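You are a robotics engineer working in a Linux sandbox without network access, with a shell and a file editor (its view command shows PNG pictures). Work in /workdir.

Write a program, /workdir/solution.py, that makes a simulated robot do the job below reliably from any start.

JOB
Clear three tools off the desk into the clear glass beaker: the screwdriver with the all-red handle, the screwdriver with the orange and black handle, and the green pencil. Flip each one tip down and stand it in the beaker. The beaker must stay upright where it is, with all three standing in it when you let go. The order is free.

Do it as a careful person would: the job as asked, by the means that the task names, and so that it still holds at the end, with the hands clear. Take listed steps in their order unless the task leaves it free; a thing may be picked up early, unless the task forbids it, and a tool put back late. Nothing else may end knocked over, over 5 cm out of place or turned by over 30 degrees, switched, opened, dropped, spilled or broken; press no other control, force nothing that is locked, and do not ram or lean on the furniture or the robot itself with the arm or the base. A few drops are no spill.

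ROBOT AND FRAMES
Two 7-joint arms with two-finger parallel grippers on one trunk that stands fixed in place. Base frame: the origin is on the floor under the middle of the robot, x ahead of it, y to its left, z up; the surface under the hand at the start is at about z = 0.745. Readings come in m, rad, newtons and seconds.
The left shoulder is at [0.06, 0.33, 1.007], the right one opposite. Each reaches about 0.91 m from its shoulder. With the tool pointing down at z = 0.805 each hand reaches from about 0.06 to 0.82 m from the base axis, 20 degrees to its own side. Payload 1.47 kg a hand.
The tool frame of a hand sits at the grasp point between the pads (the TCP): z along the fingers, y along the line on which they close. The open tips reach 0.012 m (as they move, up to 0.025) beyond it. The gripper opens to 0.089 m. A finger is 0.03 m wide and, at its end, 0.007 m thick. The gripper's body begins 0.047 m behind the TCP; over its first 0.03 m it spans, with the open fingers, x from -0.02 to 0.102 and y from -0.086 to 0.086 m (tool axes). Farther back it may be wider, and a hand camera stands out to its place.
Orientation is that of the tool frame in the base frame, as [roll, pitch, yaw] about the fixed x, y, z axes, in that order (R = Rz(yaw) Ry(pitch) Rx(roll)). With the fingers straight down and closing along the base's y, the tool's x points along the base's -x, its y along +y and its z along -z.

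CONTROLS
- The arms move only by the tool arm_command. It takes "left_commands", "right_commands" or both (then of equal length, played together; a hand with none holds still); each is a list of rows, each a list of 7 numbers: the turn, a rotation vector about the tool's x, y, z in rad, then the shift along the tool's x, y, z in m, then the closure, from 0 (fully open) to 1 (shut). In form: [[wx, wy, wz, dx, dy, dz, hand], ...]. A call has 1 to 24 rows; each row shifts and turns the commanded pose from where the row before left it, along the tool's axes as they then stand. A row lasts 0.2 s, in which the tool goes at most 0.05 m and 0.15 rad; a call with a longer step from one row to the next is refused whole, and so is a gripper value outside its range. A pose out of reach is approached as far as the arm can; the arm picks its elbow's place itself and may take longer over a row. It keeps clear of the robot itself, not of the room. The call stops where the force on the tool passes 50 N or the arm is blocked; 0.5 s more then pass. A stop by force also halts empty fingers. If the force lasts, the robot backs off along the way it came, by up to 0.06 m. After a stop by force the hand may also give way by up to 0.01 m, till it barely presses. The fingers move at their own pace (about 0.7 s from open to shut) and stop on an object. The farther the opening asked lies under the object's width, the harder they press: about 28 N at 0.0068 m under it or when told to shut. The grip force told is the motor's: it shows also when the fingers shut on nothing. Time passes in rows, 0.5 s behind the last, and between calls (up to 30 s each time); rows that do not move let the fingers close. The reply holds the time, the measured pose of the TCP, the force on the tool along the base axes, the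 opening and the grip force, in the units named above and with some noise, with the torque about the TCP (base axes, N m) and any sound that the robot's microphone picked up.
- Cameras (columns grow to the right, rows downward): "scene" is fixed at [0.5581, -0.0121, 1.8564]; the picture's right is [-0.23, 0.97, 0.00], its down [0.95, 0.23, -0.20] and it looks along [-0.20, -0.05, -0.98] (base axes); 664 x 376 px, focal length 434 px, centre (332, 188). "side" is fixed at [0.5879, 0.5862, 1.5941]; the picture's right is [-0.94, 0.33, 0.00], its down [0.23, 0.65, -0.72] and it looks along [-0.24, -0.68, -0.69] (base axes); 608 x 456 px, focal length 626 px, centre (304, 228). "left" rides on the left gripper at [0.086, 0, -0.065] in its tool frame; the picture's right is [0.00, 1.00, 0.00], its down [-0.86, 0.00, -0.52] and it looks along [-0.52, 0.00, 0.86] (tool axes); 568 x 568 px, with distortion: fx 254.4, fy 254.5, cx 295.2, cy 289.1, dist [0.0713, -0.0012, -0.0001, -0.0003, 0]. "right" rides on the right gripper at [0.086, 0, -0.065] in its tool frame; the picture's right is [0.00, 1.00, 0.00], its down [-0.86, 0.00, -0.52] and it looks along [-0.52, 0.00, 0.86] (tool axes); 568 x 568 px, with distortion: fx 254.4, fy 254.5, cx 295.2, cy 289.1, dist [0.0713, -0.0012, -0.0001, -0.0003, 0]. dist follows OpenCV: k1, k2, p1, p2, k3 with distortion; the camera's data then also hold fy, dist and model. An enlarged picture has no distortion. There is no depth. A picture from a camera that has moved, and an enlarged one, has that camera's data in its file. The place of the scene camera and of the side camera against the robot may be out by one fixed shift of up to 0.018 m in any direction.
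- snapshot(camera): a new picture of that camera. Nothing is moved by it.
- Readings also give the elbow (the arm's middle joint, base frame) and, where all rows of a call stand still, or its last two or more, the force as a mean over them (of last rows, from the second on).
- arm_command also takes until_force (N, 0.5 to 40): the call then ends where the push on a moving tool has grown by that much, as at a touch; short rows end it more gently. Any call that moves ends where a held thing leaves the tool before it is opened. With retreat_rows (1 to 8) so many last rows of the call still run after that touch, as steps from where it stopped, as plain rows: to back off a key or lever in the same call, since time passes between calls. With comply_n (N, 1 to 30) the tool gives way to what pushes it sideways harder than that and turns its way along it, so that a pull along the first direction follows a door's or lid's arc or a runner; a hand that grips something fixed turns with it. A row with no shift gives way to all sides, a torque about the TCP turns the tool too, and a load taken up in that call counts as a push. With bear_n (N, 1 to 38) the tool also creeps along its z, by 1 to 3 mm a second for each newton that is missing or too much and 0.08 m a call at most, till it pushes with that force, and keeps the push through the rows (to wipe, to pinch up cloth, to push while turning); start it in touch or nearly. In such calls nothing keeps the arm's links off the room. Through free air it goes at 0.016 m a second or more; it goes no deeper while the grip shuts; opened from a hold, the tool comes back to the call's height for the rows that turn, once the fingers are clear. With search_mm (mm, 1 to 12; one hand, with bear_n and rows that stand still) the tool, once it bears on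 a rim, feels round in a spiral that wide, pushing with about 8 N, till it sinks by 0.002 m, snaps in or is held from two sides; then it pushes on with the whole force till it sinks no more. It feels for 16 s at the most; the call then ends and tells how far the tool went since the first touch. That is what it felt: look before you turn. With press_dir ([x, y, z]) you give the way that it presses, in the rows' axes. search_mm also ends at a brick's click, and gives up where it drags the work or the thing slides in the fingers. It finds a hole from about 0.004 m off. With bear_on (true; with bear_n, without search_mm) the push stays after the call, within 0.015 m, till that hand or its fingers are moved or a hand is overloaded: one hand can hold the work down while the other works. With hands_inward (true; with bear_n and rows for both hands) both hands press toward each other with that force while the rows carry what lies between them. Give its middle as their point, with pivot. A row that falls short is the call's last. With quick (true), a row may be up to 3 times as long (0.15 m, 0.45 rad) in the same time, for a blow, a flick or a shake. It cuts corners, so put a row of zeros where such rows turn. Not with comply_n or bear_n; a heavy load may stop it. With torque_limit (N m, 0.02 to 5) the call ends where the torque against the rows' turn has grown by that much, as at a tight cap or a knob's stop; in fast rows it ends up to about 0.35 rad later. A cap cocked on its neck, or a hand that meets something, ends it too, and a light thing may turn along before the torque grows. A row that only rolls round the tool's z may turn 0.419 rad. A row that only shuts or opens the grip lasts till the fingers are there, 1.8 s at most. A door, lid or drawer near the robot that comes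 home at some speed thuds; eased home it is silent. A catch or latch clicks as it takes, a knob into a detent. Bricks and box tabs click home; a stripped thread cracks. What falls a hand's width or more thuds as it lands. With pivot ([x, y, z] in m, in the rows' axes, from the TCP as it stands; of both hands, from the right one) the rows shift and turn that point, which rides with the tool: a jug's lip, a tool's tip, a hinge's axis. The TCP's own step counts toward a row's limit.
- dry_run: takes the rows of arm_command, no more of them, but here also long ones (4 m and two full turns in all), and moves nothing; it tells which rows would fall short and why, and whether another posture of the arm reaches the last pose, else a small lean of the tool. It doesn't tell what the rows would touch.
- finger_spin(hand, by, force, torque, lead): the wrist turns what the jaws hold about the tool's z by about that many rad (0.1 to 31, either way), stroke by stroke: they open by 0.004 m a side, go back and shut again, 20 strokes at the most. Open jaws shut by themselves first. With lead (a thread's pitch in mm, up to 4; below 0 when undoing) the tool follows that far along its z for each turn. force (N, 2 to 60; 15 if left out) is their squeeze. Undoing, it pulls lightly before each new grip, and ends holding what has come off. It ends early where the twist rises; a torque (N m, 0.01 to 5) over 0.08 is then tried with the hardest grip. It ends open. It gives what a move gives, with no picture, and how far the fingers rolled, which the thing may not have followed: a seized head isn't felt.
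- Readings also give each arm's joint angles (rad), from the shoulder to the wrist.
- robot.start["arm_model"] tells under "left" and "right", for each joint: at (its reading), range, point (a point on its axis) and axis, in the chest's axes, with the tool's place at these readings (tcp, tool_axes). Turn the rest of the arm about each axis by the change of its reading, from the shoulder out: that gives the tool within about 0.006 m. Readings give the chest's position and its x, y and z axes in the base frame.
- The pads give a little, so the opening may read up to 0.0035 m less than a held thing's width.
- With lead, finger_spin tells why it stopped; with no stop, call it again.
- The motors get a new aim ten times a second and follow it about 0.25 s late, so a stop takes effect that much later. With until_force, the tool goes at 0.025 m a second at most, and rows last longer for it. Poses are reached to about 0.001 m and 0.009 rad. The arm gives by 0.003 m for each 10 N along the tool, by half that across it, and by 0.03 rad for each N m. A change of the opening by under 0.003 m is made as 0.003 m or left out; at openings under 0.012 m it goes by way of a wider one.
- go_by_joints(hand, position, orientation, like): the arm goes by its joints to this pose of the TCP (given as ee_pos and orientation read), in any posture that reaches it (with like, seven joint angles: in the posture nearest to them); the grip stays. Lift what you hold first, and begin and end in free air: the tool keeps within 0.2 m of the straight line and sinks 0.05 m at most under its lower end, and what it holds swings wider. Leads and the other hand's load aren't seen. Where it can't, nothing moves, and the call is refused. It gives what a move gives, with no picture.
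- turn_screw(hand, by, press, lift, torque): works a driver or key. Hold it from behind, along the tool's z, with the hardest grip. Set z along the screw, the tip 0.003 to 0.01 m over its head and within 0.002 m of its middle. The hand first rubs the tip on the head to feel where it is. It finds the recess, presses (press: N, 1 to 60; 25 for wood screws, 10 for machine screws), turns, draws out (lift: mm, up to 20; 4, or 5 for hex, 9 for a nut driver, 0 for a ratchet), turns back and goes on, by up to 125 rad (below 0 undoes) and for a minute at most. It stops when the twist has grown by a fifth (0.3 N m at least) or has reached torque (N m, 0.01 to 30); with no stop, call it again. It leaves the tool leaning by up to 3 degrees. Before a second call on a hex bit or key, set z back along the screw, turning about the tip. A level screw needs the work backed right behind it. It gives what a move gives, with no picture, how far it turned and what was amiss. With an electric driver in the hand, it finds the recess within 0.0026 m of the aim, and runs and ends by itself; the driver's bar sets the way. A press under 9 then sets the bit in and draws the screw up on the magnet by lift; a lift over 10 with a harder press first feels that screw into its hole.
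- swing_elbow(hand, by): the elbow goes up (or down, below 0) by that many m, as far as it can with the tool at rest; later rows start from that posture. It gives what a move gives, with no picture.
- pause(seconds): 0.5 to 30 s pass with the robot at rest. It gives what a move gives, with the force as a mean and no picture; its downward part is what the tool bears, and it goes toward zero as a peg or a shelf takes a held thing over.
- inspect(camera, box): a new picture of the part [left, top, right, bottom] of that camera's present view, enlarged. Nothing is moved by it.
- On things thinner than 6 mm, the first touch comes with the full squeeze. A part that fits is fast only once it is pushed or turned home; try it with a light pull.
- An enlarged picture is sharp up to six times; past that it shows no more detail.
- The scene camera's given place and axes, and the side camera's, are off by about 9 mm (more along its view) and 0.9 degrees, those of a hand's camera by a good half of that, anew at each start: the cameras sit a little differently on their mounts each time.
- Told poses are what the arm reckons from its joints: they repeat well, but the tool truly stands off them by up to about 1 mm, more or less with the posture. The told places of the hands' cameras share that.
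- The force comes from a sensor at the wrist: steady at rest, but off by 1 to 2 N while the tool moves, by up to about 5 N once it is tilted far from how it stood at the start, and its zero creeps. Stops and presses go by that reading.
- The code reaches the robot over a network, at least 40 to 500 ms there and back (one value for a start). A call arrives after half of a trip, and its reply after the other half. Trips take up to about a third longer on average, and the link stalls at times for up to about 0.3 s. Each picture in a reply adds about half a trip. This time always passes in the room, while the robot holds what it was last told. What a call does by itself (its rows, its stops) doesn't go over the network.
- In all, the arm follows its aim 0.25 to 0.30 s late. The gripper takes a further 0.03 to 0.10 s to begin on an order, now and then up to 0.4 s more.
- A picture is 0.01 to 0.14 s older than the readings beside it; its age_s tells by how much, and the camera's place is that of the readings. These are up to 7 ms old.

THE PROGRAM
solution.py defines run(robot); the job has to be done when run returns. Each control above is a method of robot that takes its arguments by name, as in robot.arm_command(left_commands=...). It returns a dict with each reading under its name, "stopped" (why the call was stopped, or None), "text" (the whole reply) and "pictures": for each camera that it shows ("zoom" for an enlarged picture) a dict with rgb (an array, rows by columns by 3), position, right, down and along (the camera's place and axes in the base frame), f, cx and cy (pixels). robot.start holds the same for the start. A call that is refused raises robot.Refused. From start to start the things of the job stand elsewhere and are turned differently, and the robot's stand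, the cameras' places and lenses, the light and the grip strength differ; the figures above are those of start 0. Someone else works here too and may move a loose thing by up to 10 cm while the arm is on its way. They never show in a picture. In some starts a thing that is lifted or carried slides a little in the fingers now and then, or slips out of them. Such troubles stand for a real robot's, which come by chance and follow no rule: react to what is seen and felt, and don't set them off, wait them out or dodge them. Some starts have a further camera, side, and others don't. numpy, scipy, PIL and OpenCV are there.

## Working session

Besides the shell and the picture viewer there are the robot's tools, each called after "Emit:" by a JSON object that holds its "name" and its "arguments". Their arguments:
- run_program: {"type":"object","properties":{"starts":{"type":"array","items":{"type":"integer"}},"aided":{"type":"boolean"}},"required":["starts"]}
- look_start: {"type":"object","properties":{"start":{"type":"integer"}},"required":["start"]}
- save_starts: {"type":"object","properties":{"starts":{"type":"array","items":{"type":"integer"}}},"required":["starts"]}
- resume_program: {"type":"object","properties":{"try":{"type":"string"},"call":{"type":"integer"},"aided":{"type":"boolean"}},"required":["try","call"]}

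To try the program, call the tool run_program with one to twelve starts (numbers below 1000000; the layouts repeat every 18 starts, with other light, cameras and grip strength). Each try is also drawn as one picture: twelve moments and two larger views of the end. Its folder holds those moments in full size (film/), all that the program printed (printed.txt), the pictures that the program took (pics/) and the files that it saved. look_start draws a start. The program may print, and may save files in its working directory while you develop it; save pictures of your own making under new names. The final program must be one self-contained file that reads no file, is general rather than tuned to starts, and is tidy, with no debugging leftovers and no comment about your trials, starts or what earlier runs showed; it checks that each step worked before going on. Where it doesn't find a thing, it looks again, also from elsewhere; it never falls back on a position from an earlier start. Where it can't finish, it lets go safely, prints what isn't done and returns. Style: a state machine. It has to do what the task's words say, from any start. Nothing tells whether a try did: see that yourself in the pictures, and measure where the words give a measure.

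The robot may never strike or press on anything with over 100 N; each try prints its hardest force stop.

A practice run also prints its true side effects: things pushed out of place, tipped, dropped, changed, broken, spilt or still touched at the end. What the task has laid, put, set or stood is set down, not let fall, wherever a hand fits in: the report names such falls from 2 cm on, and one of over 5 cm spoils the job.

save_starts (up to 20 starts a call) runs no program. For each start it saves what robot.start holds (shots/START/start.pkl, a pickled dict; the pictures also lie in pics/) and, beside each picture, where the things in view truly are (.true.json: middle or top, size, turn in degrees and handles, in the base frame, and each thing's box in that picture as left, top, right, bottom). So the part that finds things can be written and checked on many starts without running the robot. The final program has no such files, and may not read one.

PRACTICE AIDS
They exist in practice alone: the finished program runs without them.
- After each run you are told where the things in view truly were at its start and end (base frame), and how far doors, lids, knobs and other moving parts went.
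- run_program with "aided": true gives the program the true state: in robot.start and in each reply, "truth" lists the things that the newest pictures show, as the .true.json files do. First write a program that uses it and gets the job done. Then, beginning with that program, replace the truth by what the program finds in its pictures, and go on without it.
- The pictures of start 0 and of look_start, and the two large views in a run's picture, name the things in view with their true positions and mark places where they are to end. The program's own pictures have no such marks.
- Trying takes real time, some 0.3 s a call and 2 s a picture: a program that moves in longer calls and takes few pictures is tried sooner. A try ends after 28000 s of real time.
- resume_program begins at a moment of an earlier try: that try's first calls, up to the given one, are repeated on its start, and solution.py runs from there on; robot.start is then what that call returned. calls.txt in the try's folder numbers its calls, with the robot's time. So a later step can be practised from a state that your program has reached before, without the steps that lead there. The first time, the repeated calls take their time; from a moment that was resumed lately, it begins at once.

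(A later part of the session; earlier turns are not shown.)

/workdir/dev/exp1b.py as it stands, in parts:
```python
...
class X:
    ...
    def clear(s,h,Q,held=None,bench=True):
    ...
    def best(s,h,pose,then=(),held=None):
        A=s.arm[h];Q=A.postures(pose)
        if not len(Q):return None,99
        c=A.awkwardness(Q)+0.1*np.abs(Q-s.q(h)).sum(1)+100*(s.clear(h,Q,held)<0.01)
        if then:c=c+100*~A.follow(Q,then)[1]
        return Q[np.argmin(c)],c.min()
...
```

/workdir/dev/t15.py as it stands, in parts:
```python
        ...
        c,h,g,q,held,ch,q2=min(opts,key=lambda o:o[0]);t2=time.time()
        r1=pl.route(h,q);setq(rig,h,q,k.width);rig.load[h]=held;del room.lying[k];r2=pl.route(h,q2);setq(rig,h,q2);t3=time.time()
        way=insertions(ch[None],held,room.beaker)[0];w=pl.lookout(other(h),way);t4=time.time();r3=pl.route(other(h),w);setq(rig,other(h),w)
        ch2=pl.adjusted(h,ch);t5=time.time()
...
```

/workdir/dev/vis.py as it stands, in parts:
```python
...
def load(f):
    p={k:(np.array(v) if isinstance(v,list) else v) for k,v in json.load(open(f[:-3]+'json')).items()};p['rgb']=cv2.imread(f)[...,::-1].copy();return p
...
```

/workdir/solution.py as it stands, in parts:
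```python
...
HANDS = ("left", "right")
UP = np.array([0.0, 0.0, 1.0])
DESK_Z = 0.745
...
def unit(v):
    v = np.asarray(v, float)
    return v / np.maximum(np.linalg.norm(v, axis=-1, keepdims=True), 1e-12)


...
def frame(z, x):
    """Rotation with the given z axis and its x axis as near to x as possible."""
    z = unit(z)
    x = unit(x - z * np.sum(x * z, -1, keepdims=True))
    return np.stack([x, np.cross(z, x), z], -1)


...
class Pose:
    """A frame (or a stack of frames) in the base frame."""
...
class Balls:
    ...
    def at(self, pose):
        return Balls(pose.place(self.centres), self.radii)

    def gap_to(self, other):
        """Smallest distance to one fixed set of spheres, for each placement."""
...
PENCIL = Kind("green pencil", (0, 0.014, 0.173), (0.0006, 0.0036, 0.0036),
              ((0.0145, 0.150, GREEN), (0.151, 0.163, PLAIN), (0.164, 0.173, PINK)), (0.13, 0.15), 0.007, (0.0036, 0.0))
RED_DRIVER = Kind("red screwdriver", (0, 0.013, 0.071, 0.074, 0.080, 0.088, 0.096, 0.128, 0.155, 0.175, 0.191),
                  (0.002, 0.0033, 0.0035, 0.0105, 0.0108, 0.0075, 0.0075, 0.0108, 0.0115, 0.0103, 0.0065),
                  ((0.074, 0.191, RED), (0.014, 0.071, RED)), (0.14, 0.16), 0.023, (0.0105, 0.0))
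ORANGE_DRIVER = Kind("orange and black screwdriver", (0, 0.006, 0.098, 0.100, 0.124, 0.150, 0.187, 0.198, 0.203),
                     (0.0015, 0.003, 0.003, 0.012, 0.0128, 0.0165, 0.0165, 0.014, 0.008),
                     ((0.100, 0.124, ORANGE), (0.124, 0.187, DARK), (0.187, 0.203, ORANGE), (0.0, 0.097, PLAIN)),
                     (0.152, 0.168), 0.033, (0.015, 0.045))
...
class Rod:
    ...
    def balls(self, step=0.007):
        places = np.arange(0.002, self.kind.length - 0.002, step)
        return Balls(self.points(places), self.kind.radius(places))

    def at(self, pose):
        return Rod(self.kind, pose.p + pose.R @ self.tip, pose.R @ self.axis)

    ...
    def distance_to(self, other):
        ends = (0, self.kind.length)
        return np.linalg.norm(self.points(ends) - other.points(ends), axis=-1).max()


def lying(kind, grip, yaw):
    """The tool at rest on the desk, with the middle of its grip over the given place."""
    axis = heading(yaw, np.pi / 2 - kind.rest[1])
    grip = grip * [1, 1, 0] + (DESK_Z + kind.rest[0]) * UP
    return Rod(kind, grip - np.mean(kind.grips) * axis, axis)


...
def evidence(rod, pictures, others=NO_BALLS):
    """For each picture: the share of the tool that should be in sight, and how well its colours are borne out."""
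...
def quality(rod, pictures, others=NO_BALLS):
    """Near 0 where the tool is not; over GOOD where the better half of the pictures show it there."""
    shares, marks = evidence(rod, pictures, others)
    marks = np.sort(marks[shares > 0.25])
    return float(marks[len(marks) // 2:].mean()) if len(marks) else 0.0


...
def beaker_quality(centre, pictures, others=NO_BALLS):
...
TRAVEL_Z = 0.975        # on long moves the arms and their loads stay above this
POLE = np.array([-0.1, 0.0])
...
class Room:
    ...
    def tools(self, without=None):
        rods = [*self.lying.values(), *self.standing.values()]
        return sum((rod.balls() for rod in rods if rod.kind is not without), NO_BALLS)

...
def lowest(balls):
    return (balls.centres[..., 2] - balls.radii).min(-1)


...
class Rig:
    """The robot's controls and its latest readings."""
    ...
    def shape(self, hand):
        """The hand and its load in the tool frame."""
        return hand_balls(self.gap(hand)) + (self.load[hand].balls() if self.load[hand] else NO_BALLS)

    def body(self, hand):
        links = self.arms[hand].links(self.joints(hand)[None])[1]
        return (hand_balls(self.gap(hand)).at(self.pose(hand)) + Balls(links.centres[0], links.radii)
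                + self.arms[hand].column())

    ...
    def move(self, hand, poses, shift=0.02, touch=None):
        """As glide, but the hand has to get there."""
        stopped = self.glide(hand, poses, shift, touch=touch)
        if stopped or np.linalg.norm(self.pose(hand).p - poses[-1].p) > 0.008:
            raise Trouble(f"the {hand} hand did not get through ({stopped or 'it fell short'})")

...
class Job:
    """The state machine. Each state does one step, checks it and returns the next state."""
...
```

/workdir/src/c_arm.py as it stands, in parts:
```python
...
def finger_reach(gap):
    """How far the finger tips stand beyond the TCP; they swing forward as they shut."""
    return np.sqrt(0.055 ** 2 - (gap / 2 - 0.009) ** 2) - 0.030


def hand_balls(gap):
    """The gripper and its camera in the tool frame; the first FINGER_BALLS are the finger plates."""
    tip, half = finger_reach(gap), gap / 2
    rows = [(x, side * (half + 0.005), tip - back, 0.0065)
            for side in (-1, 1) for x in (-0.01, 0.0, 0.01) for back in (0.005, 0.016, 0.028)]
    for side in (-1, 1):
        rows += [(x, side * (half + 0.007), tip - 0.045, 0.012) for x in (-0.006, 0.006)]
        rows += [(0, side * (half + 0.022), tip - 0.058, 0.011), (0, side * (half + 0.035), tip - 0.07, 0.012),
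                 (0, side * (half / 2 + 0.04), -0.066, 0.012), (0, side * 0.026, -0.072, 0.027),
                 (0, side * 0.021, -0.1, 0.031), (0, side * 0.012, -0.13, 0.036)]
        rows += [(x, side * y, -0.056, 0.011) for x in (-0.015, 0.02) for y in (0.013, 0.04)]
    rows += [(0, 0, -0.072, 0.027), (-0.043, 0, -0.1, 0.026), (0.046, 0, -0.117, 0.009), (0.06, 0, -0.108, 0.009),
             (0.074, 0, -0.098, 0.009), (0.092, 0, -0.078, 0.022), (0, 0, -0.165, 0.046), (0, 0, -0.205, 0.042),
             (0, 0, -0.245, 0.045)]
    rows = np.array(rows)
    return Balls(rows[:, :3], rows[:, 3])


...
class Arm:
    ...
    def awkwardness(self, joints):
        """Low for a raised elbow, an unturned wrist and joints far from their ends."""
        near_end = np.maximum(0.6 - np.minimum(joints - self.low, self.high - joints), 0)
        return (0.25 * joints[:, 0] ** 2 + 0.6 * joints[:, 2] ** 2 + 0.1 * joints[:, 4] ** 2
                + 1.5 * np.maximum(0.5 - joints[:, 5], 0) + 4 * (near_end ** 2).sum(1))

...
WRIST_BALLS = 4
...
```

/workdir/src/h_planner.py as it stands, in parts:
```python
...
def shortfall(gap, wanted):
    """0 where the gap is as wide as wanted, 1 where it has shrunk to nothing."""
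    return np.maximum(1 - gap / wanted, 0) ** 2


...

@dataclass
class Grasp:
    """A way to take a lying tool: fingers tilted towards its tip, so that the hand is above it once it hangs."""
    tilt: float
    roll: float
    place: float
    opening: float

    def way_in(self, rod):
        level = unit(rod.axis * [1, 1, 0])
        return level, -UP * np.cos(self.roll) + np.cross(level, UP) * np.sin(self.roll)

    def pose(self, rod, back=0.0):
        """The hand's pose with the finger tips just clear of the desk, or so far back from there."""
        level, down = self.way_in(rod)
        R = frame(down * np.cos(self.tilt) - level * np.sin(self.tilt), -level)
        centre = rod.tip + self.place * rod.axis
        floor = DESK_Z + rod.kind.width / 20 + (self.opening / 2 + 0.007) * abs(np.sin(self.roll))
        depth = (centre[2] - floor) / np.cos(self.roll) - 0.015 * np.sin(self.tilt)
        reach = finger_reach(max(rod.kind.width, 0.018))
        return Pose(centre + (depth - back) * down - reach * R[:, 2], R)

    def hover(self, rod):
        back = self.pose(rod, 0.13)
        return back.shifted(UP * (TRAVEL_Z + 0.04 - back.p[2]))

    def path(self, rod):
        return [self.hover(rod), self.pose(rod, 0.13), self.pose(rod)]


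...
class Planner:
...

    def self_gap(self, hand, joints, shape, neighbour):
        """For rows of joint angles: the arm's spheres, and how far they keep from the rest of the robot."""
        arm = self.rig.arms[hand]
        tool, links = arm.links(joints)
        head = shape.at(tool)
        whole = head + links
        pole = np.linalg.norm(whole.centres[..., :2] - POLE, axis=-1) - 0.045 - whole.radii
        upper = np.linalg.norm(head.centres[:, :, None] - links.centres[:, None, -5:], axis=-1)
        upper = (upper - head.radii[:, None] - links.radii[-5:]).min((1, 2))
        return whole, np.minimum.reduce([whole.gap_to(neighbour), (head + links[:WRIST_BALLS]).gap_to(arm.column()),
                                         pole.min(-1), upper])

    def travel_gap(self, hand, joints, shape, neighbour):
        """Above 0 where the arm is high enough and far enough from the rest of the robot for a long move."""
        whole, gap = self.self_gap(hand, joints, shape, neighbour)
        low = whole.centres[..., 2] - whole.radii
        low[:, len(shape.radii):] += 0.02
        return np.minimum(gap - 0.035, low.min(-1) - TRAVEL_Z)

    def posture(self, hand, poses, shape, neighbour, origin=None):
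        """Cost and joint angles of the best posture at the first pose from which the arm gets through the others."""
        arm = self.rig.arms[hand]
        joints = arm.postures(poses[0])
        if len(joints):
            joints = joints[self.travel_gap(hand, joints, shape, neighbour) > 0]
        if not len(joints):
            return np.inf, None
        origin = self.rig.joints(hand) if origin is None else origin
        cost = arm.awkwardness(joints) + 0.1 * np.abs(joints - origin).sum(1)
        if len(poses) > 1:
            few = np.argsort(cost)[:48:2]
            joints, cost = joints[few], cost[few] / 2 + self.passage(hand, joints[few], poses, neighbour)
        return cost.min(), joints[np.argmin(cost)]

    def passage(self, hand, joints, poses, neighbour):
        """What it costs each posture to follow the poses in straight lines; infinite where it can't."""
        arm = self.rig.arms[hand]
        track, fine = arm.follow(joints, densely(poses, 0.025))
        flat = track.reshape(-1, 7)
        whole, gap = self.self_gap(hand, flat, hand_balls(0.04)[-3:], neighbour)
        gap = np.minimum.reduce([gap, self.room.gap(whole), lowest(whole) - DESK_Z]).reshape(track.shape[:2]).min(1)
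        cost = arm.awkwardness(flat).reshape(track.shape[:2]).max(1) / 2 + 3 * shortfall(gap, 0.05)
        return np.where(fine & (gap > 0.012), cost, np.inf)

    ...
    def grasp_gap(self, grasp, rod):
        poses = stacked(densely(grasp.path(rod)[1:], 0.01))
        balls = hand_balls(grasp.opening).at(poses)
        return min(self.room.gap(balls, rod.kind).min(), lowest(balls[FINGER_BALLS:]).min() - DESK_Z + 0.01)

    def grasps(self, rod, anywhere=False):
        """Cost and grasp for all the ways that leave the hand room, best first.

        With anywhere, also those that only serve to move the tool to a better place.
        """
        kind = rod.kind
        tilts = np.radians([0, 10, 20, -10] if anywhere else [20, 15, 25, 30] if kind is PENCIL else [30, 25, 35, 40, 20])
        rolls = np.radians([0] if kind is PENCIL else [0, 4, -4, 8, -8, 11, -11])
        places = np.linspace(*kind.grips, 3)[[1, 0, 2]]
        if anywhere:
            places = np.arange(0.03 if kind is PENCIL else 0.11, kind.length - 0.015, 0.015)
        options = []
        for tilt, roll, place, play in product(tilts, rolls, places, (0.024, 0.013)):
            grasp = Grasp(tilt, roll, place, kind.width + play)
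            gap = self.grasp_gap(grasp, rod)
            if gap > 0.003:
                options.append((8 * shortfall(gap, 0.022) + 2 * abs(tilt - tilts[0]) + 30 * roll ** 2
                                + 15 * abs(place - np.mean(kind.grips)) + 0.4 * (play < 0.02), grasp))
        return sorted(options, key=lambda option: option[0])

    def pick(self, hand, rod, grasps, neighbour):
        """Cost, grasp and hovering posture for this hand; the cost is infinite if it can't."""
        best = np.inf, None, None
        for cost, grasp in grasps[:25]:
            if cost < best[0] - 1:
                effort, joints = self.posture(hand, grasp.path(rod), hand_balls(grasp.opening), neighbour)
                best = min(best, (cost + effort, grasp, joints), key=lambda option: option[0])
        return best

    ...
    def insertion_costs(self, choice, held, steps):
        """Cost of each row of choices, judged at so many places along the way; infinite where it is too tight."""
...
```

View /workdir/dev/m.png

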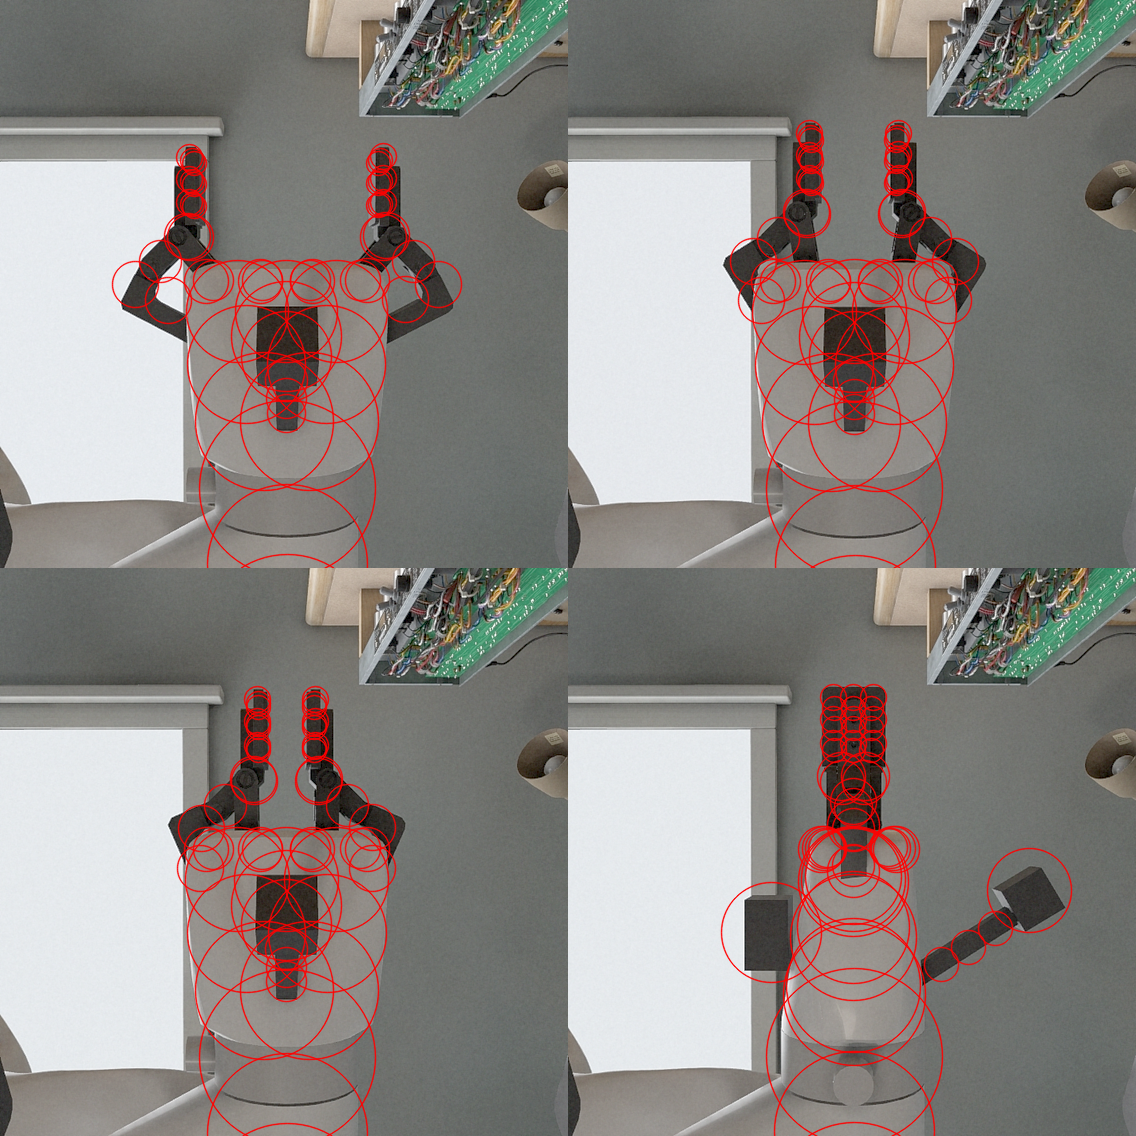

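```bash
cd /workdir && python3 - <<'E'
s=open('/workdir/src/c_arm.py').read()
a=s.index("    rows = [(x, side * (half + 0.005)");b=s.index("    rows += [(0, 0, -0.072, 0.027)")
s=s[:a]+'''    rows = [(x, side * (half + out), tip - back, radius) for side in (-1, 1) for x in (-0.01, 0.0, 0.01)
            for out, back, radius in ((0.004, 0.005, 0.006), (0.007, 0.017, 0.0075), (0.007, 0.029, 0.0075))]
    for side in (-1, 1):
        knuckle, back = 0.0435 + 0.39 * gap, 0.069 + 0.17 * gap
        rows += [(x, side * (half + 0.007), tip - 0.045, 0.011) for x in (-0.006, 0.006)]
        rows += [(0, side * (half + 0.023), tip - 0.059, 0.011), (0, side * knuckle, tip - back, 0.011),
                 (0, side * (knuckle / 2 + 0.02), -0.074, 0.012), (0, side * 0.026, -0.072, 0.027),
                 (0, side * 0.021, -0.1, 0.031), (0, side * 0.012, -0.13, 0.038)]
        rows += [(x, side * y, -0.057, 0.011) for x in (-0.013, 0.013) for y in (0.013, 0.042)]
'''+s[b:]
open('/workdir/src/c_arm.py','w').write(s)

s=open('/workdir/src/h_planner.py').read()
a=s.index("@dataclass\nclass Grasp");b=s.index("    def hover(self, rod):")
s=s[:a]+'''@dataclass
class Grasp:
    """A way to take a lying tool: fingers tilted towards its tip, so that the hand is above it once it hangs."""
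    tilt: float
    roll: float
    place: float
    opening: float
    camera: int = 1     # 1 with the camera on the side of the tool's tip, -1 on the other

    def depth(self, rod):
        """How far past the tool's axis the fingers get before they would touch the desk."""
        floor = DESK_Z + rod.kind.width / 20 + (self.opening / 2 + 0.007) * abs(np.sin(self.roll))
        return (DESK_Z + rod.kind.rest[0] - floor) / np.cos(self.roll)

    def pose(self, rod, back=0.0):
        """The hand's pose with the finger tips just clear of the desk, or so far back from there."""
        level = unit(rod.axis * [1, 1, 0])
        down = -UP * np.cos(self.roll) + np.cross(level, UP) * np.sin(self.roll)
        R = frame(down * np.cos(self.tilt) - level * np.sin(self.tilt), -self.camera * level)
        centre = (rod.tip + self.place * rod.axis) * [1, 1, 0] + (DESK_Z + rod.kind.rest[0]) * UP
        tips = centre + (self.depth(rod) - 0.015 * abs(np.sin(self.tilt)) - back) * down
        return Pose(tips - finger_reach(max(rod.kind.width, 0.018)) * R[:, 2], R)

'''+s[b:]
a=s.index("        kind = rod.kind\n        tilts");b=s.index("    def pick(self")
s=s[:a]+'''        kind = rod.kind
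        tilts, places, cameras = [20, 15, 25, 30] if kind is PENCIL else [30, 25, 35, 20], np.linspace(*kind.grips, 3), [1]
        rolls = [0] if kind is PENCIL else [0, 5, -5, 8, -8, 11, -11, 14, -14]
        if anywhere:
            tilts, rolls, cameras = [0, 15, -15, 30, -30], rolls[:5], [1, -1]
            places = np.arange(0.03 if kind is PENCIL else 0.115, kind.length - 0.015, 0.02)
        middle = 0.09 if anywhere and kind is PENCIL else np.mean(kind.grips)
        options = []
        for tilt, roll, place, play, camera in product(tilts, rolls, places, (0.024, 0.014, 0.009), cameras):
            grasp = Grasp(np.radians(tilt), np.radians(roll), place, kind.width + play, camera)
            gap = self.grasp_gap(grasp, rod)
            if gap > 0.002 and grasp.depth(rod) > 0.003:
                options.append((6 * shortfall(gap, 0.02) + 0.035 * abs(tilt - tilts[0]) + 0.012 * roll ** 2
                                + 15 * abs(place - middle) + 3 * shortfall(play, 0.024), grasp))
        return sorted(options, key=lambda option: option[0])

'''+s[b:]
s=s.replace('''        best = np.inf, None, None
        for cost, grasp in grasps[:25]:
            if cost < best[0] - 1:
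                effort, joints = self.posture(hand, grasp.path(rod), hand_balls(grasp.opening), neighbour)
''','''        best, efforts = (np.inf, None, None), {}
        for cost, grasp in grasps:
            attitude = grasp.tilt, np.sign(grasp.roll), grasp.camera, round(grasp.place / 0.04)
            if cost < best[0] - 1 and attitude not in efforts:
                effort, joints = self.posture(hand, grasp.path(rod), hand_balls(grasp.opening), neighbour)
                efforts[attitude] = effort
''')
s=s.replace('''        best, efforts = (np.inf, None, None), {}''','''        best, tried = (np.inf, None, None), set()''').replace("attitude not in efforts:","attitude not in tried:\n                tried.add(attitude)").replace("                efforts[attitude] = effort\n","")
# separate margins: robot's own parts and the room
a=s.index("    def self_gap");b=s.index("    def posture(self")
s=s[:a]+'''    def self_gap(self, hand, joints, shape, neighbour):
        """For rows of joint angles: the arm's spheres, and their distance from the rest of the robot.

        Of the distance from the other arm and from the pole, a part is held back as a margin.
        """
        arm = self.rig.arms[hand]
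        tool, links = arm.links(joints)
        head = shape.at(tool)
        whole = head + links
        pole = (np.linalg.norm(whole.centres[..., :2] - POLE, axis=-1) - 0.045 - whole.radii).min(-1)
        upper = np.linalg.norm(head.centres[:, :, None] - links.centres[:, None, -5:], axis=-1)
        upper = (upper - head.radii[:, None] - links.radii[-5:]).min((1, 2))
        column = (head + links[:WRIST_BALLS]).gap_to(arm.column())
        return whole, np.minimum.reduce([whole.gap_to(neighbour) - 0.025, pole - 0.015, upper, column])

    def travel_gap(self, hand, joints, shape, neighbour):
        """Above 0 where the arm is high enough and far enough from the rest of the robot for a long move."""
        whole, gap = self.self_gap(hand, joints, shape, neighbour)
        low = whole.centres[..., 2] - whole.radii
        low[:, len(shape.radii):] += 0.02
        low[:, -3:] = np.inf
        return np.minimum(gap - 0.012, low.min(-1) - TRAVEL_Z)

'''+s[b:]
s=s.replace('''        gap = np.minimum.reduce([gap, self.room.gap(whole), lowest(whole) - DESK_Z]).reshape(track.shape[:2]).min(1)
        cost = arm.awkwardness(flat).reshape(track.shape[:2]).max(1) / 2 + 3 * shortfall(gap, 0.05)
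        return np.where(fine & (gap > 0.012), cost, np.inf)''','''        gap = np.minimum.reduce([gap, self.room.gap(whole) - 0.008, self.room.gap(whole[3:]) - 0.025,
                                 lowest(whole) - DESK_Z - 0.03]).reshape(track.shape[:2]).min(1)
        cost = arm.awkwardness(flat).reshape(track.shape[:2]).max(1) / 2 + 3 * shortfall(gap, 0.03)
        return np.where(fine & (gap > 0.002), cost, np.inf)''')
open('/workdir/src/h_planner.py','w').write(s)
E
cat > dev/debug.py <<'E'


# ================= DEBUG (practice only)
import pickle, time
np.set_printoptions(precision=4,suppress=True,linewidth=190)
_TRUE={PENCIL:'pencil',RED_DRIVER:'insulated screwdriver',ORANGE_DRIVER:'cross screwdriver'}
_D={'T':{},'log':[],'job':None,'fresh':set()}
class _Spy:
    def __init__(s,robot):
        s.robot=robot;s.start=robot.start;s.Refused=robot.Refused;s.n=0;s.see(robot.start)
    def see(s,r):
        for t in r.get('truth',[]):
            o=_D['T'].get(t['name']);_D['T'][t['name']]=t
            if o and t['name'] not in _TRUE.values() and np.linalg.norm(np.array(o['centre'])-t['centre'])>0.0025 and 'corners' not in t:print('   !! moved',t['name'],o['centre'],t['centre'],t.get('tilt'))
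    def __getattr__(s,name):
        f=getattr(s.robot,name)
        def g(**k):
            try:r=f(**k)
            except s.Refused as e:print('   !! refused',name,e);raise
            s.n+=1
            if name=='snapshot':s.see(r);_D['fresh']={t['name'] for t in r.get('truth',[])}
            if r.get('stopped'):
                h=k.get('hand') or ('left' if 'left_commands' in k else 'right');print('   call',s.n,'stopped:',r['stopped'][:90],r[h+'_contact_force'],r[h+'_finger_gap'])
            ex=[l for l in r['text'].split('\n') if any(w in l.lower() for w in ('sound','thud','short','heard'))]
            if ex:print('   call',s.n,'text:',ex)
            return r
        return g
def _err(rod):
    t=_D['T'].get(_TRUE[rod.kind])
    if not t:return ''
    mid=rod.tip+rod.axis*rod.kind.length/2
    return f"{rod.kind.name[:3]} err {((mid-t['centre'])*1000).round(1)} lean {np.degrees(np.arccos(rod.axis[2])):.0f} az {np.degrees(np.arctan2(rod.axis[1],rod.axis[0])):.0f} (true tilt {t['tilt']} foot {t['foot_top_z'][0]})"
def _berr(j):
    t=_D['T'].get('glass beaker');b=j.room.beaker
    return '' if not t or b is None else f"beaker err {((b-t['centre'])[:2]*1000).round(1)}"
def _wrap(name):
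    f=getattr(Job,name)
    def g(j,*a):
        t0=time.process_time();n0=j.rig.robot.n
        try:r=f(j,*a)
        finally:print(f"[{name}] calls {n0+1}-{j.rig.robot.n} t={j.rig.reading['time_s']:.0f} cpu={time.process_time()-t0:.1f}")
        if name=='survey':print('   ',j.room.beaker,_berr(j),[_err(r) or k.name for k,r in j.room.lying.items()],'standing',[_err(r) or k.name for k,r in j.room.standing.items()])
        if name=='choose' and r.__name__=='reach':print('   ',j.kind.name,j.hand,j.grasp,'gap %.4f'%j.planner.grasp_gap(j.grasp,j.room.lying[j.kind]),'carries',j.carries)
        if name=='take':print('    gap',j.rig.gap(j.hand),'held',j.rig.load[j.hand].tip,j.rig.load[j.hand].axis)
        if name=='lift':print('    held',j.rig.load[j.hand].tip,j.rig.load[j.hand].axis,_err(j.rig.load[j.hand].at(j.rig.pose(j.hand))))
        if name=='insert':print('    choice',j.choice,'tip',j.rig.load[j.hand].at(j.rig.pose(j.hand)).tip-j.room.beaker,'cost',j.planner.insertion_costs(j.choice[None],j.rig.load[j.hand],6))
        if name=='check':print('   ',_berr(j),[_err(r) or (k.name[:3],r.tip-j.room.beaker,r.axis) for k,r in j.room.standing.items()])
        return r
    g.__name__=name;setattr(Job,name,g)
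for _n in 'survey choose reach take lift carry aim insert release check set_aside recover give_up finish'.split():_wrap(_n)
_watch=Job.watch
def _w(j):
    ok=_watch(j);L=j.rig.load[j.hand];pics=[e[1] for e in _D['log'][-2:]];rod=L.at(j.rig.pose(j.hand))
    print('    watch',ok,L.tip,L.axis,_err(rod),_berr(j),'marks',evidence(rod,pics)[1].round(2),[round(beaker_quality(j.room.beaker,[p],j.room.tools()+rod.balls()),2) for p in pics])
    return ok
Job.watch=_w
_again=Job.find_again
def _a(j,rod,pics):
    r=_again(j,rod,pics);print('    again',r and _err(r),r and 'q %.2f d %.4f'%(quality(r,pics),r.distance_to(rod)));return r
Job.find_again=_a
_look=Rig.look
def _l(rig,hand):
    p=_look(rig,hand);j=_D['job']
    _D['log'].append((rig.robot.n,p,hand,dict(_D['T']),set(_D['fresh']),{h:(rig.pose(h),rig.gap(h),rig.load[h],rig.joints(h)) for h in HANDS},j.room.beaker,dict(j.room.lying),dict(j.room.standing)))
    for e in _D['log'][:-3]:e[1].maps.clear() if not any(e[1] is q for q in j.pictures) and e is _D['log'][-4] and len(_D['log'])>8 else None
    return p
Rig.look=_l
def _plain(x):
    if isinstance(x,Rod):return ('rod',x.kind.name,x.tip,x.axis)
    if isinstance(x,Pose):return ('pose',x.p,x.R)
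    if isinstance(x,Kind):return x.name
    if isinstance(x,Picture):return ('pic',x.lens.offset,x.lens.wood,x.body.centres,x.body.radii,x.own.centres,x.own.radii)
    if isinstance(x,dict):return {_plain(k):_plain(v) for k,v in x.items()}
    if isinstance(x,(list,tuple)):return [_plain(v) for v in x]
    return x
def run(robot):
    _D['T'].clear();_D['log'].clear()
    j=_D['job']=Job(_Spy(robot))
    try:j.run()
    finally:pickle.dump(_plain(_D['log']),open('log.pkl','wb'))
E
cat > dev/build.sh <<'E'
#!/bin/bash
cd /workdir
if [ "$1" = debug ]; then cat src/*.py dev/debug.py > solution.py; else cat src/*.py > solution.py; fi
python3 -c "import solution" && rm -rf __pycache__ && wc -l solution.py
E
chmod +x dev/build.sh; sed -i 's/pl.route(h,q)/pl.route(h,q,False)/; s/pl.route(h,q2)/pl.route(h,q2,False)/; s/pl.route(other(h),w)/pl.route(other(h),w,False)/' dev/t15.py; python3 dev/t15.py 1 2 3 5; dev/build.sh debug
```

```text
START 1 [0.475 0.024 0.755]
   green  left pick 0.68 [20.  0.] 0.14 0.031 gap 0.045 ins 0.65 [0.0411 0.016  0.0114 1.534  0.0025]
   green  right pick 0.61 [20.  0.] 0.14 0.031 gap 0.045 ins 0.77 [0.1159 0.0175 0.0106 1.4801 0.003 ]
     -> left 1 1 1 z hand [ 0.7495 -0.0373 -0.6609] dq 3.0 adj [0.0185 0.0159 0.0081 1.5398 0.0013] t [0.1 1.6 0.  0.4 0.1]
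   orange left pick 0.25 [30.  0.] 0.16 0.057 gap 0.018 ins 1.04 [ 1.8222  0.0196  0.0113 -0.2304 -0.0079]
   orange right no pick 210
     -> left 1 2 1 z hand [-0.1396 -0.9407 -0.3091] dq 2.94 adj [ 1.8481  0.0164  0.0081 -0.2201 -0.0092] t [0.5 0.5 0.  0.9 0.1]
   red sc left pick 6.74 [ 35. -11.] 0.16 0.037 gap 0.004 ins 2.20 [-1.4372  0.0079  0.0072  1.5943  0.0144]
   red sc right pick 8.70 [ 35. -11.] 0.16 0.037 gap 0.004 ins 0.75 [-2.0415  0.0121  0.012  -2.1457  0.0024]
     -> left 1 2 1 z hand [ 0.7956  0.1697 -0.5815] dq 3.18 adj [-1.5132  0.008   0.0061  1.8436  0.018 ] t [0.5 1.3 0.  0.2 0.2]
START 2 [ 0.257 -0.124  0.755]
   green  left pick 0.68 [20.  0.] 0.14 0.031 gap 0.044 ins 0.83 [0.1434 0.0184 0.0088 1.4019 0.0062]
   green  right pick 0.48 [20.  0.] 0.14 0.031 gap 0.044 ins 1.08 [-0.1215  0.0117  0.0093  1.3456  0.0032]
     -> left 1 2 1 z hand [ 0.7303 -0.1656 -0.6627] dq 1.14 adj [0.0563 0.0164 0.007  1.5244 0.0077] t [0.1 1.4 0.  0.5 0.1]
   orange left pick 2.24 [30.  0.] 0.16 0.057 gap 0.042 ins 0.57 [ 1.9443  0.0145  0.009  -1.5194  0.0014]
   orange right pick 0.49 [30.  0.] 0.16 0.057 gap 0.042 ins 0.54 [ 2.2067  0.0197  0.0087 -1.6047  0.0038]
     -> right 1 1 1 z hand [-0.7264 -0.1092 -0.6786] dq 2.88 adj [ 2.1258  0.0186  0.0076 -1.6462  0.0019] t [0.6 2.4 0.  0.2 0.1]
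   red sc left pick 6.06 [ 30. -14.] 0.14 0.037 gap 0.007 ins 4.01 [-1.4168  0.0073  0.0071 -0.7202  0.011 ]
   red sc right pick 7.88 [ 20. -14.] 0.15000000000000002 0.037 gap 0.008 ins 1.72 [-1.6312  0.0045  0.0104 -3.0885  0.0094]
     -> right 4 5 1 z hand [-0.044   0.9909 -0.127 ] dq 1.88 adj [-1.649   0.007   0.0108 -3.092   0.012 ] t [0.5 1.3 0.2 1.1 0.2]
START 3 [ 0.472 -0.15   0.755]
   green  left pick 0.77 [20.  0.] 0.14 0.031 gap 0.045 ins 0.63 [-0.1463  0.0154  0.008   1.3164  0.0058]
   green  right pick 0.45 [20.  0.] 0.14 0.031 gap 0.045 ins 0.71 [0.0186 0.0137 0.0116 1.3472 0.0085]
     -> right 1 1 1 z hand [ 0.7438 -0.1983 -0.6383] dq 3.9 adj [0.0008 0.0159 0.0078 1.4728 0.0099] t [0.1 1.5 0.  0.2 0.1]
   orange left no pick 324
   orange right no pick 324
1795 solution.pyTraceback (most recent call last):
  File "/workdir/dev/t15.py", line 28, in <module>
    c,h,g,q,held,ch,q2=min(opts,key=lambda o:o[0]);t2=time.time()
                       ~~~^^^^^^^^^^^^^^^^^^^^^^^^
ValueError: min() iterable argument is empty
```

```bash
cd /workdir && wc -l src/*.py dev/debug.py
```

```text
  122 src/a_geometry.py
   74 src/b_tools.py
  146 src/c_arm.py
  205 src/d_camera.py
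  239 src/e_finding.py
   73 src/f_room.py
   92 src/g_rig.py
  364 src/h_planner.py
  400 src/i_job.py
   80 dev/debug.py
 1795 total
```

Emit:
{"name": "run_program", "arguments": {"starts": [0], "aided": true}}

```text
start 0: the program ran to its end; ended at 395 s after 203 calls; force stops 0; side effects: none; picture: runs/008_start0/film.png
truly, at the start (base frame, m): insulated screwdriver middle [0.678, -0.235, 0.755], turned 103.0 degrees; glass beaker middle [0.395, -0.194, 0.8], turned -78.0 degrees; cross screwdriver middle [0.375, 0.113, 0.76], turned -135.0 degrees; pencil middle [0.263, -0.079, 0.749], turned 136.0 degrees; speaker plug middle [0.478, 0.08, 0.752], turned -177.0 degrees; dummy load middle [0.558, 0.16, 0.781], turned -90.0 degrees; speaker lead middle [0.524, -0.065, 0.748]; amplifier cord middle [0.611, -0.078, 0.768]; note pad middle [0.738, -0.028, 0.857], turned -121.0 degrees; fuse cap middle [0.544, -0.5, 0.896], turned -91.0 degrees
truly, at the end (base frame, m): insulated screwdriver middle [0.388, -0.21, 0.843], turned -83.0 degrees; glass beaker middle [0.395, -0.194, 0.8], turned -78.0 degrees; cross screwdriver middle [0.388, -0.184, 0.849], turned -60.0 degrees; pencil middle [0.41, -0.192, 0.83], turned 172.0 degrees; fuse cap middle [0.544, -0.5, 0.896], turned -91.0 degrees; amplifier standby switch middle [0.538, -0.584, 0.892], turned to 18.0 degrees (shut -18.0, open 18.0); amplifier power switch middle [0.539, -0.557, 0.886], turned to -18.0 degrees (shut -18.0, open 18.0); right power valve retainer middle [0.57, -0.524, 0.857], turned to -0.0 degrees (shut 0.0, open 14.0); left power valve retainer middle [0.572, -0.454, 0.857], turned to -0.0 degrees (shut 0.0, open 14.0); spare rectifier valve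 middle [0.53, 0.61, 0.815], turned -90.0 degrees; spare preamp valve middle [0.535, 0.495, 0.798], turned -90.0 degrees; spare power valve middle [0.53, 0.67, 0.817], turned -90.0 degrees; power valve middle [0.584, -0.533, 0.831], turned -91.0 degrees; power valve middle [0.586, -0.463, 0.831], turned -91.0 degrees; valve shield middle [0.582, -0.617, 0.836], turned -91.0 degrees; valve rack middle [0.515, 0.55, 0.756], turned -90.0 degrees
truly, parts that move: amplifier standby switch turns from -18 (shut) to 18 (open) degrees: 18 at the start, 18 to 18 on the way, 18 at the end; amplifier power switch turns from -18 (shut) to 18 (open) degrees: -18 at the start, -18 to -18 on the way, -18 at the end; bench outlet switch turns from -12 (shut) to 12 (open) degrees: -12 at the start, -12 to -12 on the way, -12 at the end; test button slides from 0 (shut) to 2 (open) mm: -0 at the start, -0 to -0 on the way, -0 at the end; rectifier retainer turns from 0 (shut) to 14 (open) degrees: -0 at the start, -0 to -0 on the way, -0 at the end; reverb knob turns from -140 (shut) to 140 (open) degrees: -50 at the start, -50 to -50 on the way, -50 at the end; left power valve retainer turns from 0 (shut) to 14 (open) degrees: -0 at the start, -0 to -0 on the way, -0 at the end; right power valve retainer turns from 0 (shut) to 14 (open) degrees: -0 at the start, -0 to -0 on the way, -0 at the end
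[0.74, 0.07]
   !! moved power valve [0.584, -0.533, 0.831] [0.586, -0.463, 0.831] 180
   !! moved power valve [0.586, -0.463, 0.831] [0.584, -0.533, 0.831] 180
   !! moved power valve [0.584, -0.533, 0.831] [0.586, -0.463, 0.831] 180
   !! moved power valve [0.586, -0.463, 0.831] [0.584, -0.533, 0.831] 180
    watch True [0.1148 0.0027 0.1073] [-0.834  -0.0207 -0.5514] red err [ 0.  -0.7 -0.6] lean 18 az -144 (true tilt 18 foot 0.867) beaker err [0.3 0.1] marks [0.76 0.48] [0.76, 0.16]
   !! moved power valve [0.584, -0.533, 0.831] [0.586, -0.463, 0.831] 180
   !! moved power valve [0.586, -0.463, 0.831] [0.584, -0.533, 0.831] 180
   !! moved power valve [0.584, -0.533, 0.831] [0.586, -0.463, 0.831] 180
   !! moved power valve [0.586, -0.463, 0.831] [0.584, -0.533, 0.831] 180
    watch True [0.115  0.0032 0.1077] [-0.8323 -0.0252 -0.5538] red err [ 0.1 -0.4  0.5] lean 19 az -145 (true tilt 19 foot 0.814) beaker err [ 0.  -0.1] marks [0.62 0.45] [0.73, 0.11]
   call 181 stopped: stopped in row 12 (right hand): the force on the tool changed by as much as was asked; the [-0.1, -0.1, 0.4] 0.0207
[insert] calls 172-181 t=345 cpu=1.5
    choice [-2.5513  0.019   0.013   3.1616  0.0151] tip [ 0.0241 -0.0002 -0.0003] cost [0.6722]
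[release] calls 182-184 t=352 cpu=0.1
   !! moved power valve [0.584, -0.533, 0.831] [0.586, -0.463, 0.831] 180
   !! moved power valve [0.586, -0.463, 0.831] [0.584, -0.533, 0.831] 180
   !! moved power valve [0.584, -0.533, 0.831] [0.586, -0.463, 0.831] 180
[check] calls 185-188 t=355 cpu=0.7
    beaker err [ 0.  -0.1] ['gre err [-1.1  1.7  1. ] lean 28 az -8 (true tilt 67 foot 0.752)', 'ora err [-4.4  5.   0.9] lean 21 az 120 (true tilt 69 foot 0.748)', 'red err [ 4.6 -1.5  1.8] lean 19 az -147 (true tilt 22 foot 0.75)']
   !! moved power valve [0.586, -0.463, 0.831] [0.584, -0.533, 0.831] 180
   !! moved power valve [0.584, -0.533, 0.831] [0.586, -0.463, 0.831] 180
   !! moved power valve [0.586, -0.463, 0.831] [0.584, -0.533, 0.831] 180
   !! moved power valve [0.584, -0.533, 0.831] [0.586, -0.463, 0.831] 180
[survey] calls 189-202 t=382 cpu=11.0
    [ 0.3948 -0.1922  0.755 ] beaker err [-0.2  1.8] [] standing ['gre err [-0.1  1.7 -0.3] lean 28 az -9 (true tilt 67 foot 0.752)', 'ora err [-4.3  4.9 -2.4] lean 21 az 115 (true tilt 69 foot 0.748)', 'red err [-2.5  1.   3.5] lean 23 az -152 (true tilt 22 foot 0.75)']
[choose] calls 203-202 t=382 cpu=0.0
[finish] calls 203-203 t=395 cpu=0.0
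All three tools stand tip down in the beaker.
```

```bash
cd /workdir && sed -i "s/and 'corners' not in t:print/and 'corners' not in t and 'valve' not in t['name']:print/" dev/debug.py && grep -v 'power valve' runs/008_start0/printed.txt | cut -c1-260
```

```text
[survey] calls 1-14 t=24 cpu=16.3
    [ 0.395  -0.1924  0.755 ] beaker err [0.  1.6] ['gre err [-0.1  1.7 -1.7] lean 89 az -44 (true tilt 0 foot 0.745)', 'ora err [ 1.3  1.4 -2.9] lean 86 az 44 (true tilt 0 foot 0.745)', 'red err [-4.1  0.6  0.9] lean 90 az -167 (true tilt 90 foot 0.74)'] stan
[choose] calls 15-14 t=24 cpu=0.4
    green pencil right Grasp(tilt=np.float64(0.0), roll=np.float64(0.0), place=np.float64(0.09000000000000001), opening=0.031, camera=1) gap 0.0447 carries inf
    again gre err [ 0.   0.3 -0.5] lean 90 az -44 (true tilt 0 foot 0.745) q 0.99 d 0.0030
[reach] calls 15-17 t=44 cpu=0.2
    again gre err [-0.6  0.2 -0.6] lean 90 az -45 (true tilt 0 foot 0.745) q 0.99 d 0.0009
    again None None
[take] calls 18-22 t=52 cpu=0.3
take: the green pencil has been moved
[recover] calls 23-23 t=58 cpu=0.1
[survey] calls 24-38 t=84 cpu=10.3
    [ 0.395  -0.1924  0.755 ] beaker err [0.  1.6] ['gre err [ 0.1  0.9 -1.9] lean 89 az -46 (true tilt 54 foot 0.743)', 'ora err [ 1.5  0.9 -2.6] lean 86 az 44 (true tilt 0 foot 0.745)', 'red err [-5.3 -0.2  0.1] lean 90 az -167 (true tilt 90 foot 0.74)'] sta
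[choose] calls 39-38 t=84 cpu=0.6
    green pencil right Grasp(tilt=np.float64(0.0), roll=np.float64(0.0), place=np.float64(0.09000000000000001), opening=0.031, camera=1) gap 0.0447 carries inf
    again gre err [-0.7  0.4 -0.4] lean 90 az -45 (true tilt 54 foot 0.743) q 0.98 d 0.0031
[reach] calls 39-41 t=98 cpu=0.2
    again gre err [-0.6  0.2 -0.7] lean 91 az -46 (true tilt 54 foot 0.743) q 0.98 d 0.0013
    again gre err [-0.4 -0.1 -1. ] lean 90 az -45 (true tilt 54 foot 0.743) q 0.82 d 0.0010
[take] calls 42-48 t=110 cpu=0.3
    gap 0.0076 held [0.0901 0.     0.0219] [-1.     -0.      0.0039]
[lift] calls 49-51 t=116 cpu=0.2
    held [0.0902 0.0016 0.0211] [-1.     -0.0044  0.008 ] gre err [-0.2  0.7 -0.6] lean 91 az -46 (true tilt 47 foot 0.987)
[carry] calls 52-51 t=116 cpu=0.0
   call 55 stopped: stopped in row 8 (right hand): the force on the tool changed by as much as was asked; the  [-0.5, 0.2, 0.4] 0.0076
    again gre err [ 0.4 -0.5 -0.4] lean 90 az -75 (true tilt 54 foot 0.743) q 0.99 d 0.0009
[set_aside] calls 52-59 t=134 cpu=0.8
[choose] calls 60-59 t=134 cpu=1.4
    green pencil right Grasp(tilt=np.float64(0.3490658503988659), roll=np.float64(0.0), place=np.float64(0.14), opening=0.031, camera=1) gap 0.0451 carries 0
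    again gre err [-0.2 -0.2 -0.6] lean 90 az -75 (true tilt 54 foot 0.743) q 1.00 d 0.0008
[reach] calls 60-61 t=138 cpu=0.2
    again gre err [-0.7  0.5 -1.3] lean 90 az -75 (true tilt 54 foot 0.743) q 0.99 d 0.0013
    again gre err [-0.7  0.8 -1. ] lean 90 az -75 (true tilt 54 foot 0.743) q 0.90 d 0.0006
[take] calls 62-68 t=150 cpu=0.3
    gap 0.0076 held [ 0.1303 -0.      0.0748] [-0.9392  0.     -0.3434]
[lift] calls 69-71 t=156 cpu=0.2
    held [0.1293 0.0004 0.077 ] [-0.935   0.005  -0.3545] gre err [ 0.   1.4 -2.6] lean 89 az -75 (true tilt 50 foot 0.985)
[carry] calls 72-73 t=161 cpu=0.8
    watch False [0.1294 0.0003 0.0772] [-0.9318 -0.0014 -0.3629] gre err [ 0.3 -0.6 -2.6] lean 22 az -1 (true tilt 81 foot 0.988) beaker err [0.  1.6] marks [0.   0.62] [0.0, 0.0]
    watch True [ 0.1289 -0.0001  0.075 ] [-0.9387 -0.     -0.3448] gre err [-0.1 -1.1 -2. ] lean 24 az -1 (true tilt 81 foot 0.989) beaker err [ 0.1 -0.3] marks [0.88 0.61] [0.93, 0.0]
[aim] calls 74-79 t=170 cpu=1.4
    watch True [ 0.13   -0.0005  0.0748] [-0.9386  0.0019 -0.3449] gre err [-1.  -0.4 -1.9] lean 21 az -6 (true tilt 78 foot 0.89) beaker err [ 0.2 -0.4] marks [0.75 0.68] [0.91, 0.0]
    watch True [ 0.1304 -0.0006  0.0753] [-0.9376  0.002  -0.3476] gre err [-0.8 -0.1 -2.1] lean 21 az -4 (true tilt 78 foot 0.87) beaker err [ 0.4 -0.5] marks [0.67 0.68] [0.89, 0.0]
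    watch True [ 0.1289 -0.0003  0.0773] [-0.9328 -0.0002 -0.3605] gre err [-0.1 -0.6 -2.6] lean 21 az -3 (true tilt 77 foot 0.819) beaker err [0.9 0.4] marks [0.35 0.77] [0.74, 0.76]
   call 89 stopped: stopped in row 14 (right hand): the force on the tool changed by as much as was asked; the [0.1, 0.1, -0.6] 0.0076
[insert] calls 80-89 t=183 cpu=1.6
    choice [-0.035   0.0156  0.0076  1.4878  0.0055] tip [-0.0147  0.0078 -0.0043] cost [0.0738]
[release] calls 90-92 t=190 cpu=0.1
[check] calls 93-96 t=196 cpu=0.8
    beaker err [0.9 0.4] ['gre err [ 1.1  3.  -1.3] lean 27 az -13 (true tilt 67 foot 0.752)']
    again ora err [ 1.1  1.8 -2.4] lean 86 az 44 (true tilt 0 foot 0.745) q 0.58 d 0.0021
[choose] calls 97-105 t=212 cpu=3.0
    orange and black screwdriver left Grasp(tilt=np.float64(0.3490658503988659), roll=np.float64(0.08726646259971647), place=np.float64(0.16), opening=0.057, camera=1) gap 0.0229 carries 0
    again ora err [ 2.2  1.6 -2.4] lean 87 az 44 (true tilt 0 foot 0.745) q 0.61 d 0.0018
[reach] calls 106-108 t=220 cpu=0.2
    again ora err [ 2.4  1.1 -2.7] lean 88 az 44 (true tilt 0 foot 0.745) q 0.50 d 0.0010
    again ora err [ 2.9  1.  -3.1] lean 88 az 45 (true tilt 0 foot 0.745) q 0.48 d 0.0011
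[take] calls 109-115 t=233 cpu=0.3
    gap 0.034 held [0.1493 0.     0.0816] [-0.924  -0.     -0.3823]
[lift] calls 116-118 t=238 cpu=0.1
    held [0.1482 0.0032 0.0857] [-0.9157 -0.0239 -0.4012] ora err [ 3.1  0.9 -5. ] lean 86 az 44 (true tilt 2 foot 0.98)
[carry] calls 119-119 t=245 cpu=0.8
    watch True [0.1495 0.0027 0.0814] [-0.9268 -0.016  -0.3753] ora err [-3.4 -1.   2.9] lean 14 az 125 (true tilt 86 foot 0.979) beaker err [0.6 2.9] marks [0.74 0.53] [0.78, 0.0]
[aim] calls 120-123 t=251 cpu=1.5
    watch True [0.15   0.0019 0.0817] [-0.9234 -0.0097 -0.3838] ora err [-3.2 -0.8  3. ] lean 17 az 116 (true tilt 87 foot 0.881) beaker err [0.2 2.6] marks [0.67 0.53] [0.77, 0.0]
    watch True [0.1493 0.0022 0.0818] [-0.9249 -0.0128 -0.3799] ora err [-4.  -0.5  3.1] lean 17 az 117 (true tilt 86 foot 0.861) beaker err [0.2 2.8] marks [0.59 0.56] [0.77, 0.0]
    watch True [0.1497 0.0023 0.0809] [-0.9268 -0.0135 -0.3752] ora err [-3.8 -0.5  3. ] lean 18 az 118 (true tilt 86 foot 0.808) beaker err [0.2 2.6] marks [0.5  0.57] [0.79, 0.07]
   call 133 stopped: stopped in row 11 (left hand): the force on the tool changed by as much as was asked; the  [-0.6, -1.3, -1.0] 0.034
[insert] calls 124-133 t=264 cpu=1.5
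    choice [ 2.031   0.0183  0.0091 -1.234   0.013 ] tip [ 0.0004 -0.0229  0.0027] cost [0.0465]
[release] calls 134-136 t=270 cpu=0.1
[check] calls 137-140 t=275 cpu=1.0
    beaker err [0.2 2.6] ['gre err [-1.1  1.7  1. ] lean 28 az -8 (true tilt 67 foot 0.752)', 'ora err [-4.4  5.   0.9] lean 21 az 120 (true tilt 69 foot 0.748)']
    again red err [-2.8  0.6  1.2] lean 90 az -167 (true tilt 90 foot 0.74) q 0.90 d 0.0032
[choose] calls 141-150 t=292 cpu=4.3
    red screwdriver right Grasp(tilt=np.float64(0.3490658503988659), roll=np.float64(-0.24434609527920614), place=np.float64(0.14), opening=0.037, camera=1) gap 0.0074 carries 0
    again red err [-3.7 -0.2  0.3] lean 90 az -167 (true tilt 90 foot 0.74) q 0.91 d 0.0018
[reach] calls 151-153 t=300 cpu=0.2
    again red err [-3.6 -0.2 -0.1] lean 90 az -167 (true tilt 90 foot 0.74) q 0.81 d 0.0011
    again red err [-2.3  0.  -1.6] lean 90 az -168 (true tilt 90 foot 0.74) q 0.67 d 0.0021
[take] calls 154-160 t=313 cpu=0.2
    gap 0.0213 held [0.1296 0.     0.0762] [-0.9424 -0.     -0.3345]
[lift] calls 161-163 t=319 cpu=0.2
    held [0.1126 0.0031 0.1056] [-0.8559 -0.017  -0.5169] red err [-3.9 -0.5 -1.7] lean 80 az -171 (true tilt 77 foot 0.941)
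[carry] calls 164-166 t=324 cpu=0.7
    watch True [0.1121 0.003  0.1065] [-0.8338 -0.0216 -0.5516] red err [-1.  -1.2  2.5] lean 20 az -139 (true tilt 20 foot 0.98) beaker err [ 0.4 -0.2] marks [0.72 0.54] [0.76, 0.0]
[aim] calls 167-171 t=332 cpu=1.2
    watch True [0.1152 0.0036 0.1074] [-0.8332 -0.0209 -0.5526] red err [-0.5 -0.5 -0.4] lean 19 az -144 (true tilt 18 foot 0.882) beaker err [-0.  -0.2] marks [0.8  0.48] [0.74, 0.07]
    watch True [0.1148 0.0027 0.1073] [-0.834  -0.0207 -0.5514] red err [ 0.  -0.7 -0.6] lean 18 az -144 (true tilt 18 foot 0.867) beaker err [0.3 0.1] marks [0.76 0.48] [0.76, 0.16]
    watch True [0.115  0.0032 0.1077] [-0.8323 -0.0252 -0.5538] red err [ 0.1 -0.4  0.5] lean 19 az -145 (true tilt 19 foot 0.814) beaker err [ 0.  -0.1] marks [0.62 0.45] [0.73, 0.11]
   call 181 stopped: stopped in row 12 (right hand): the force on the tool changed by as much as was asked; the [-0.1, -0.1, 0.4] 0.0207
[insert] calls 172-181 t=345 cpu=1.5
    choice [-2.5513  0.019   0.013   3.1616  0.0151] tip [ 0.0241 -0.0002 -0.0003] cost [0.6722]
[release] calls 182-184 t=352 cpu=0.1
[check] calls 185-188 t=355 cpu=0.7
    beaker err [ 0.  -0.1] ['gre err [-1.1  1.7  1. ] lean 28 az -8 (true tilt 67 foot 0.752)', 'ora err [-4.4  5.   0.9] lean 21 az 120 (true tilt 69 foot 0.748)', 'red err [ 4.6 -1.5  1.8] lean 19 az -147 (true tilt 22 foot 0.75)']
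[survey] calls 189-202 t=382 cpu=11.0
    [ 0.3948 -0.1922  0.755 ] beaker err [-0.2  1.8] [] standing ['gre err [-0.1  1.7 -0.3] lean 28 az -9 (true tilt 67 foot 0.752)', 'ora err [-4.3  4.9 -2.4] lean 21 az 115 (true tilt 69 foot 0.748)', 'red err [-2.5  1.   3.5] lean 23 az -152 (true tilt 22 f
[choose] calls 203-202 t=382 cpu=0.0
[finish] calls 203-203 t=395 cpu=0.0
All three tools stand tip down in the beaker.
```

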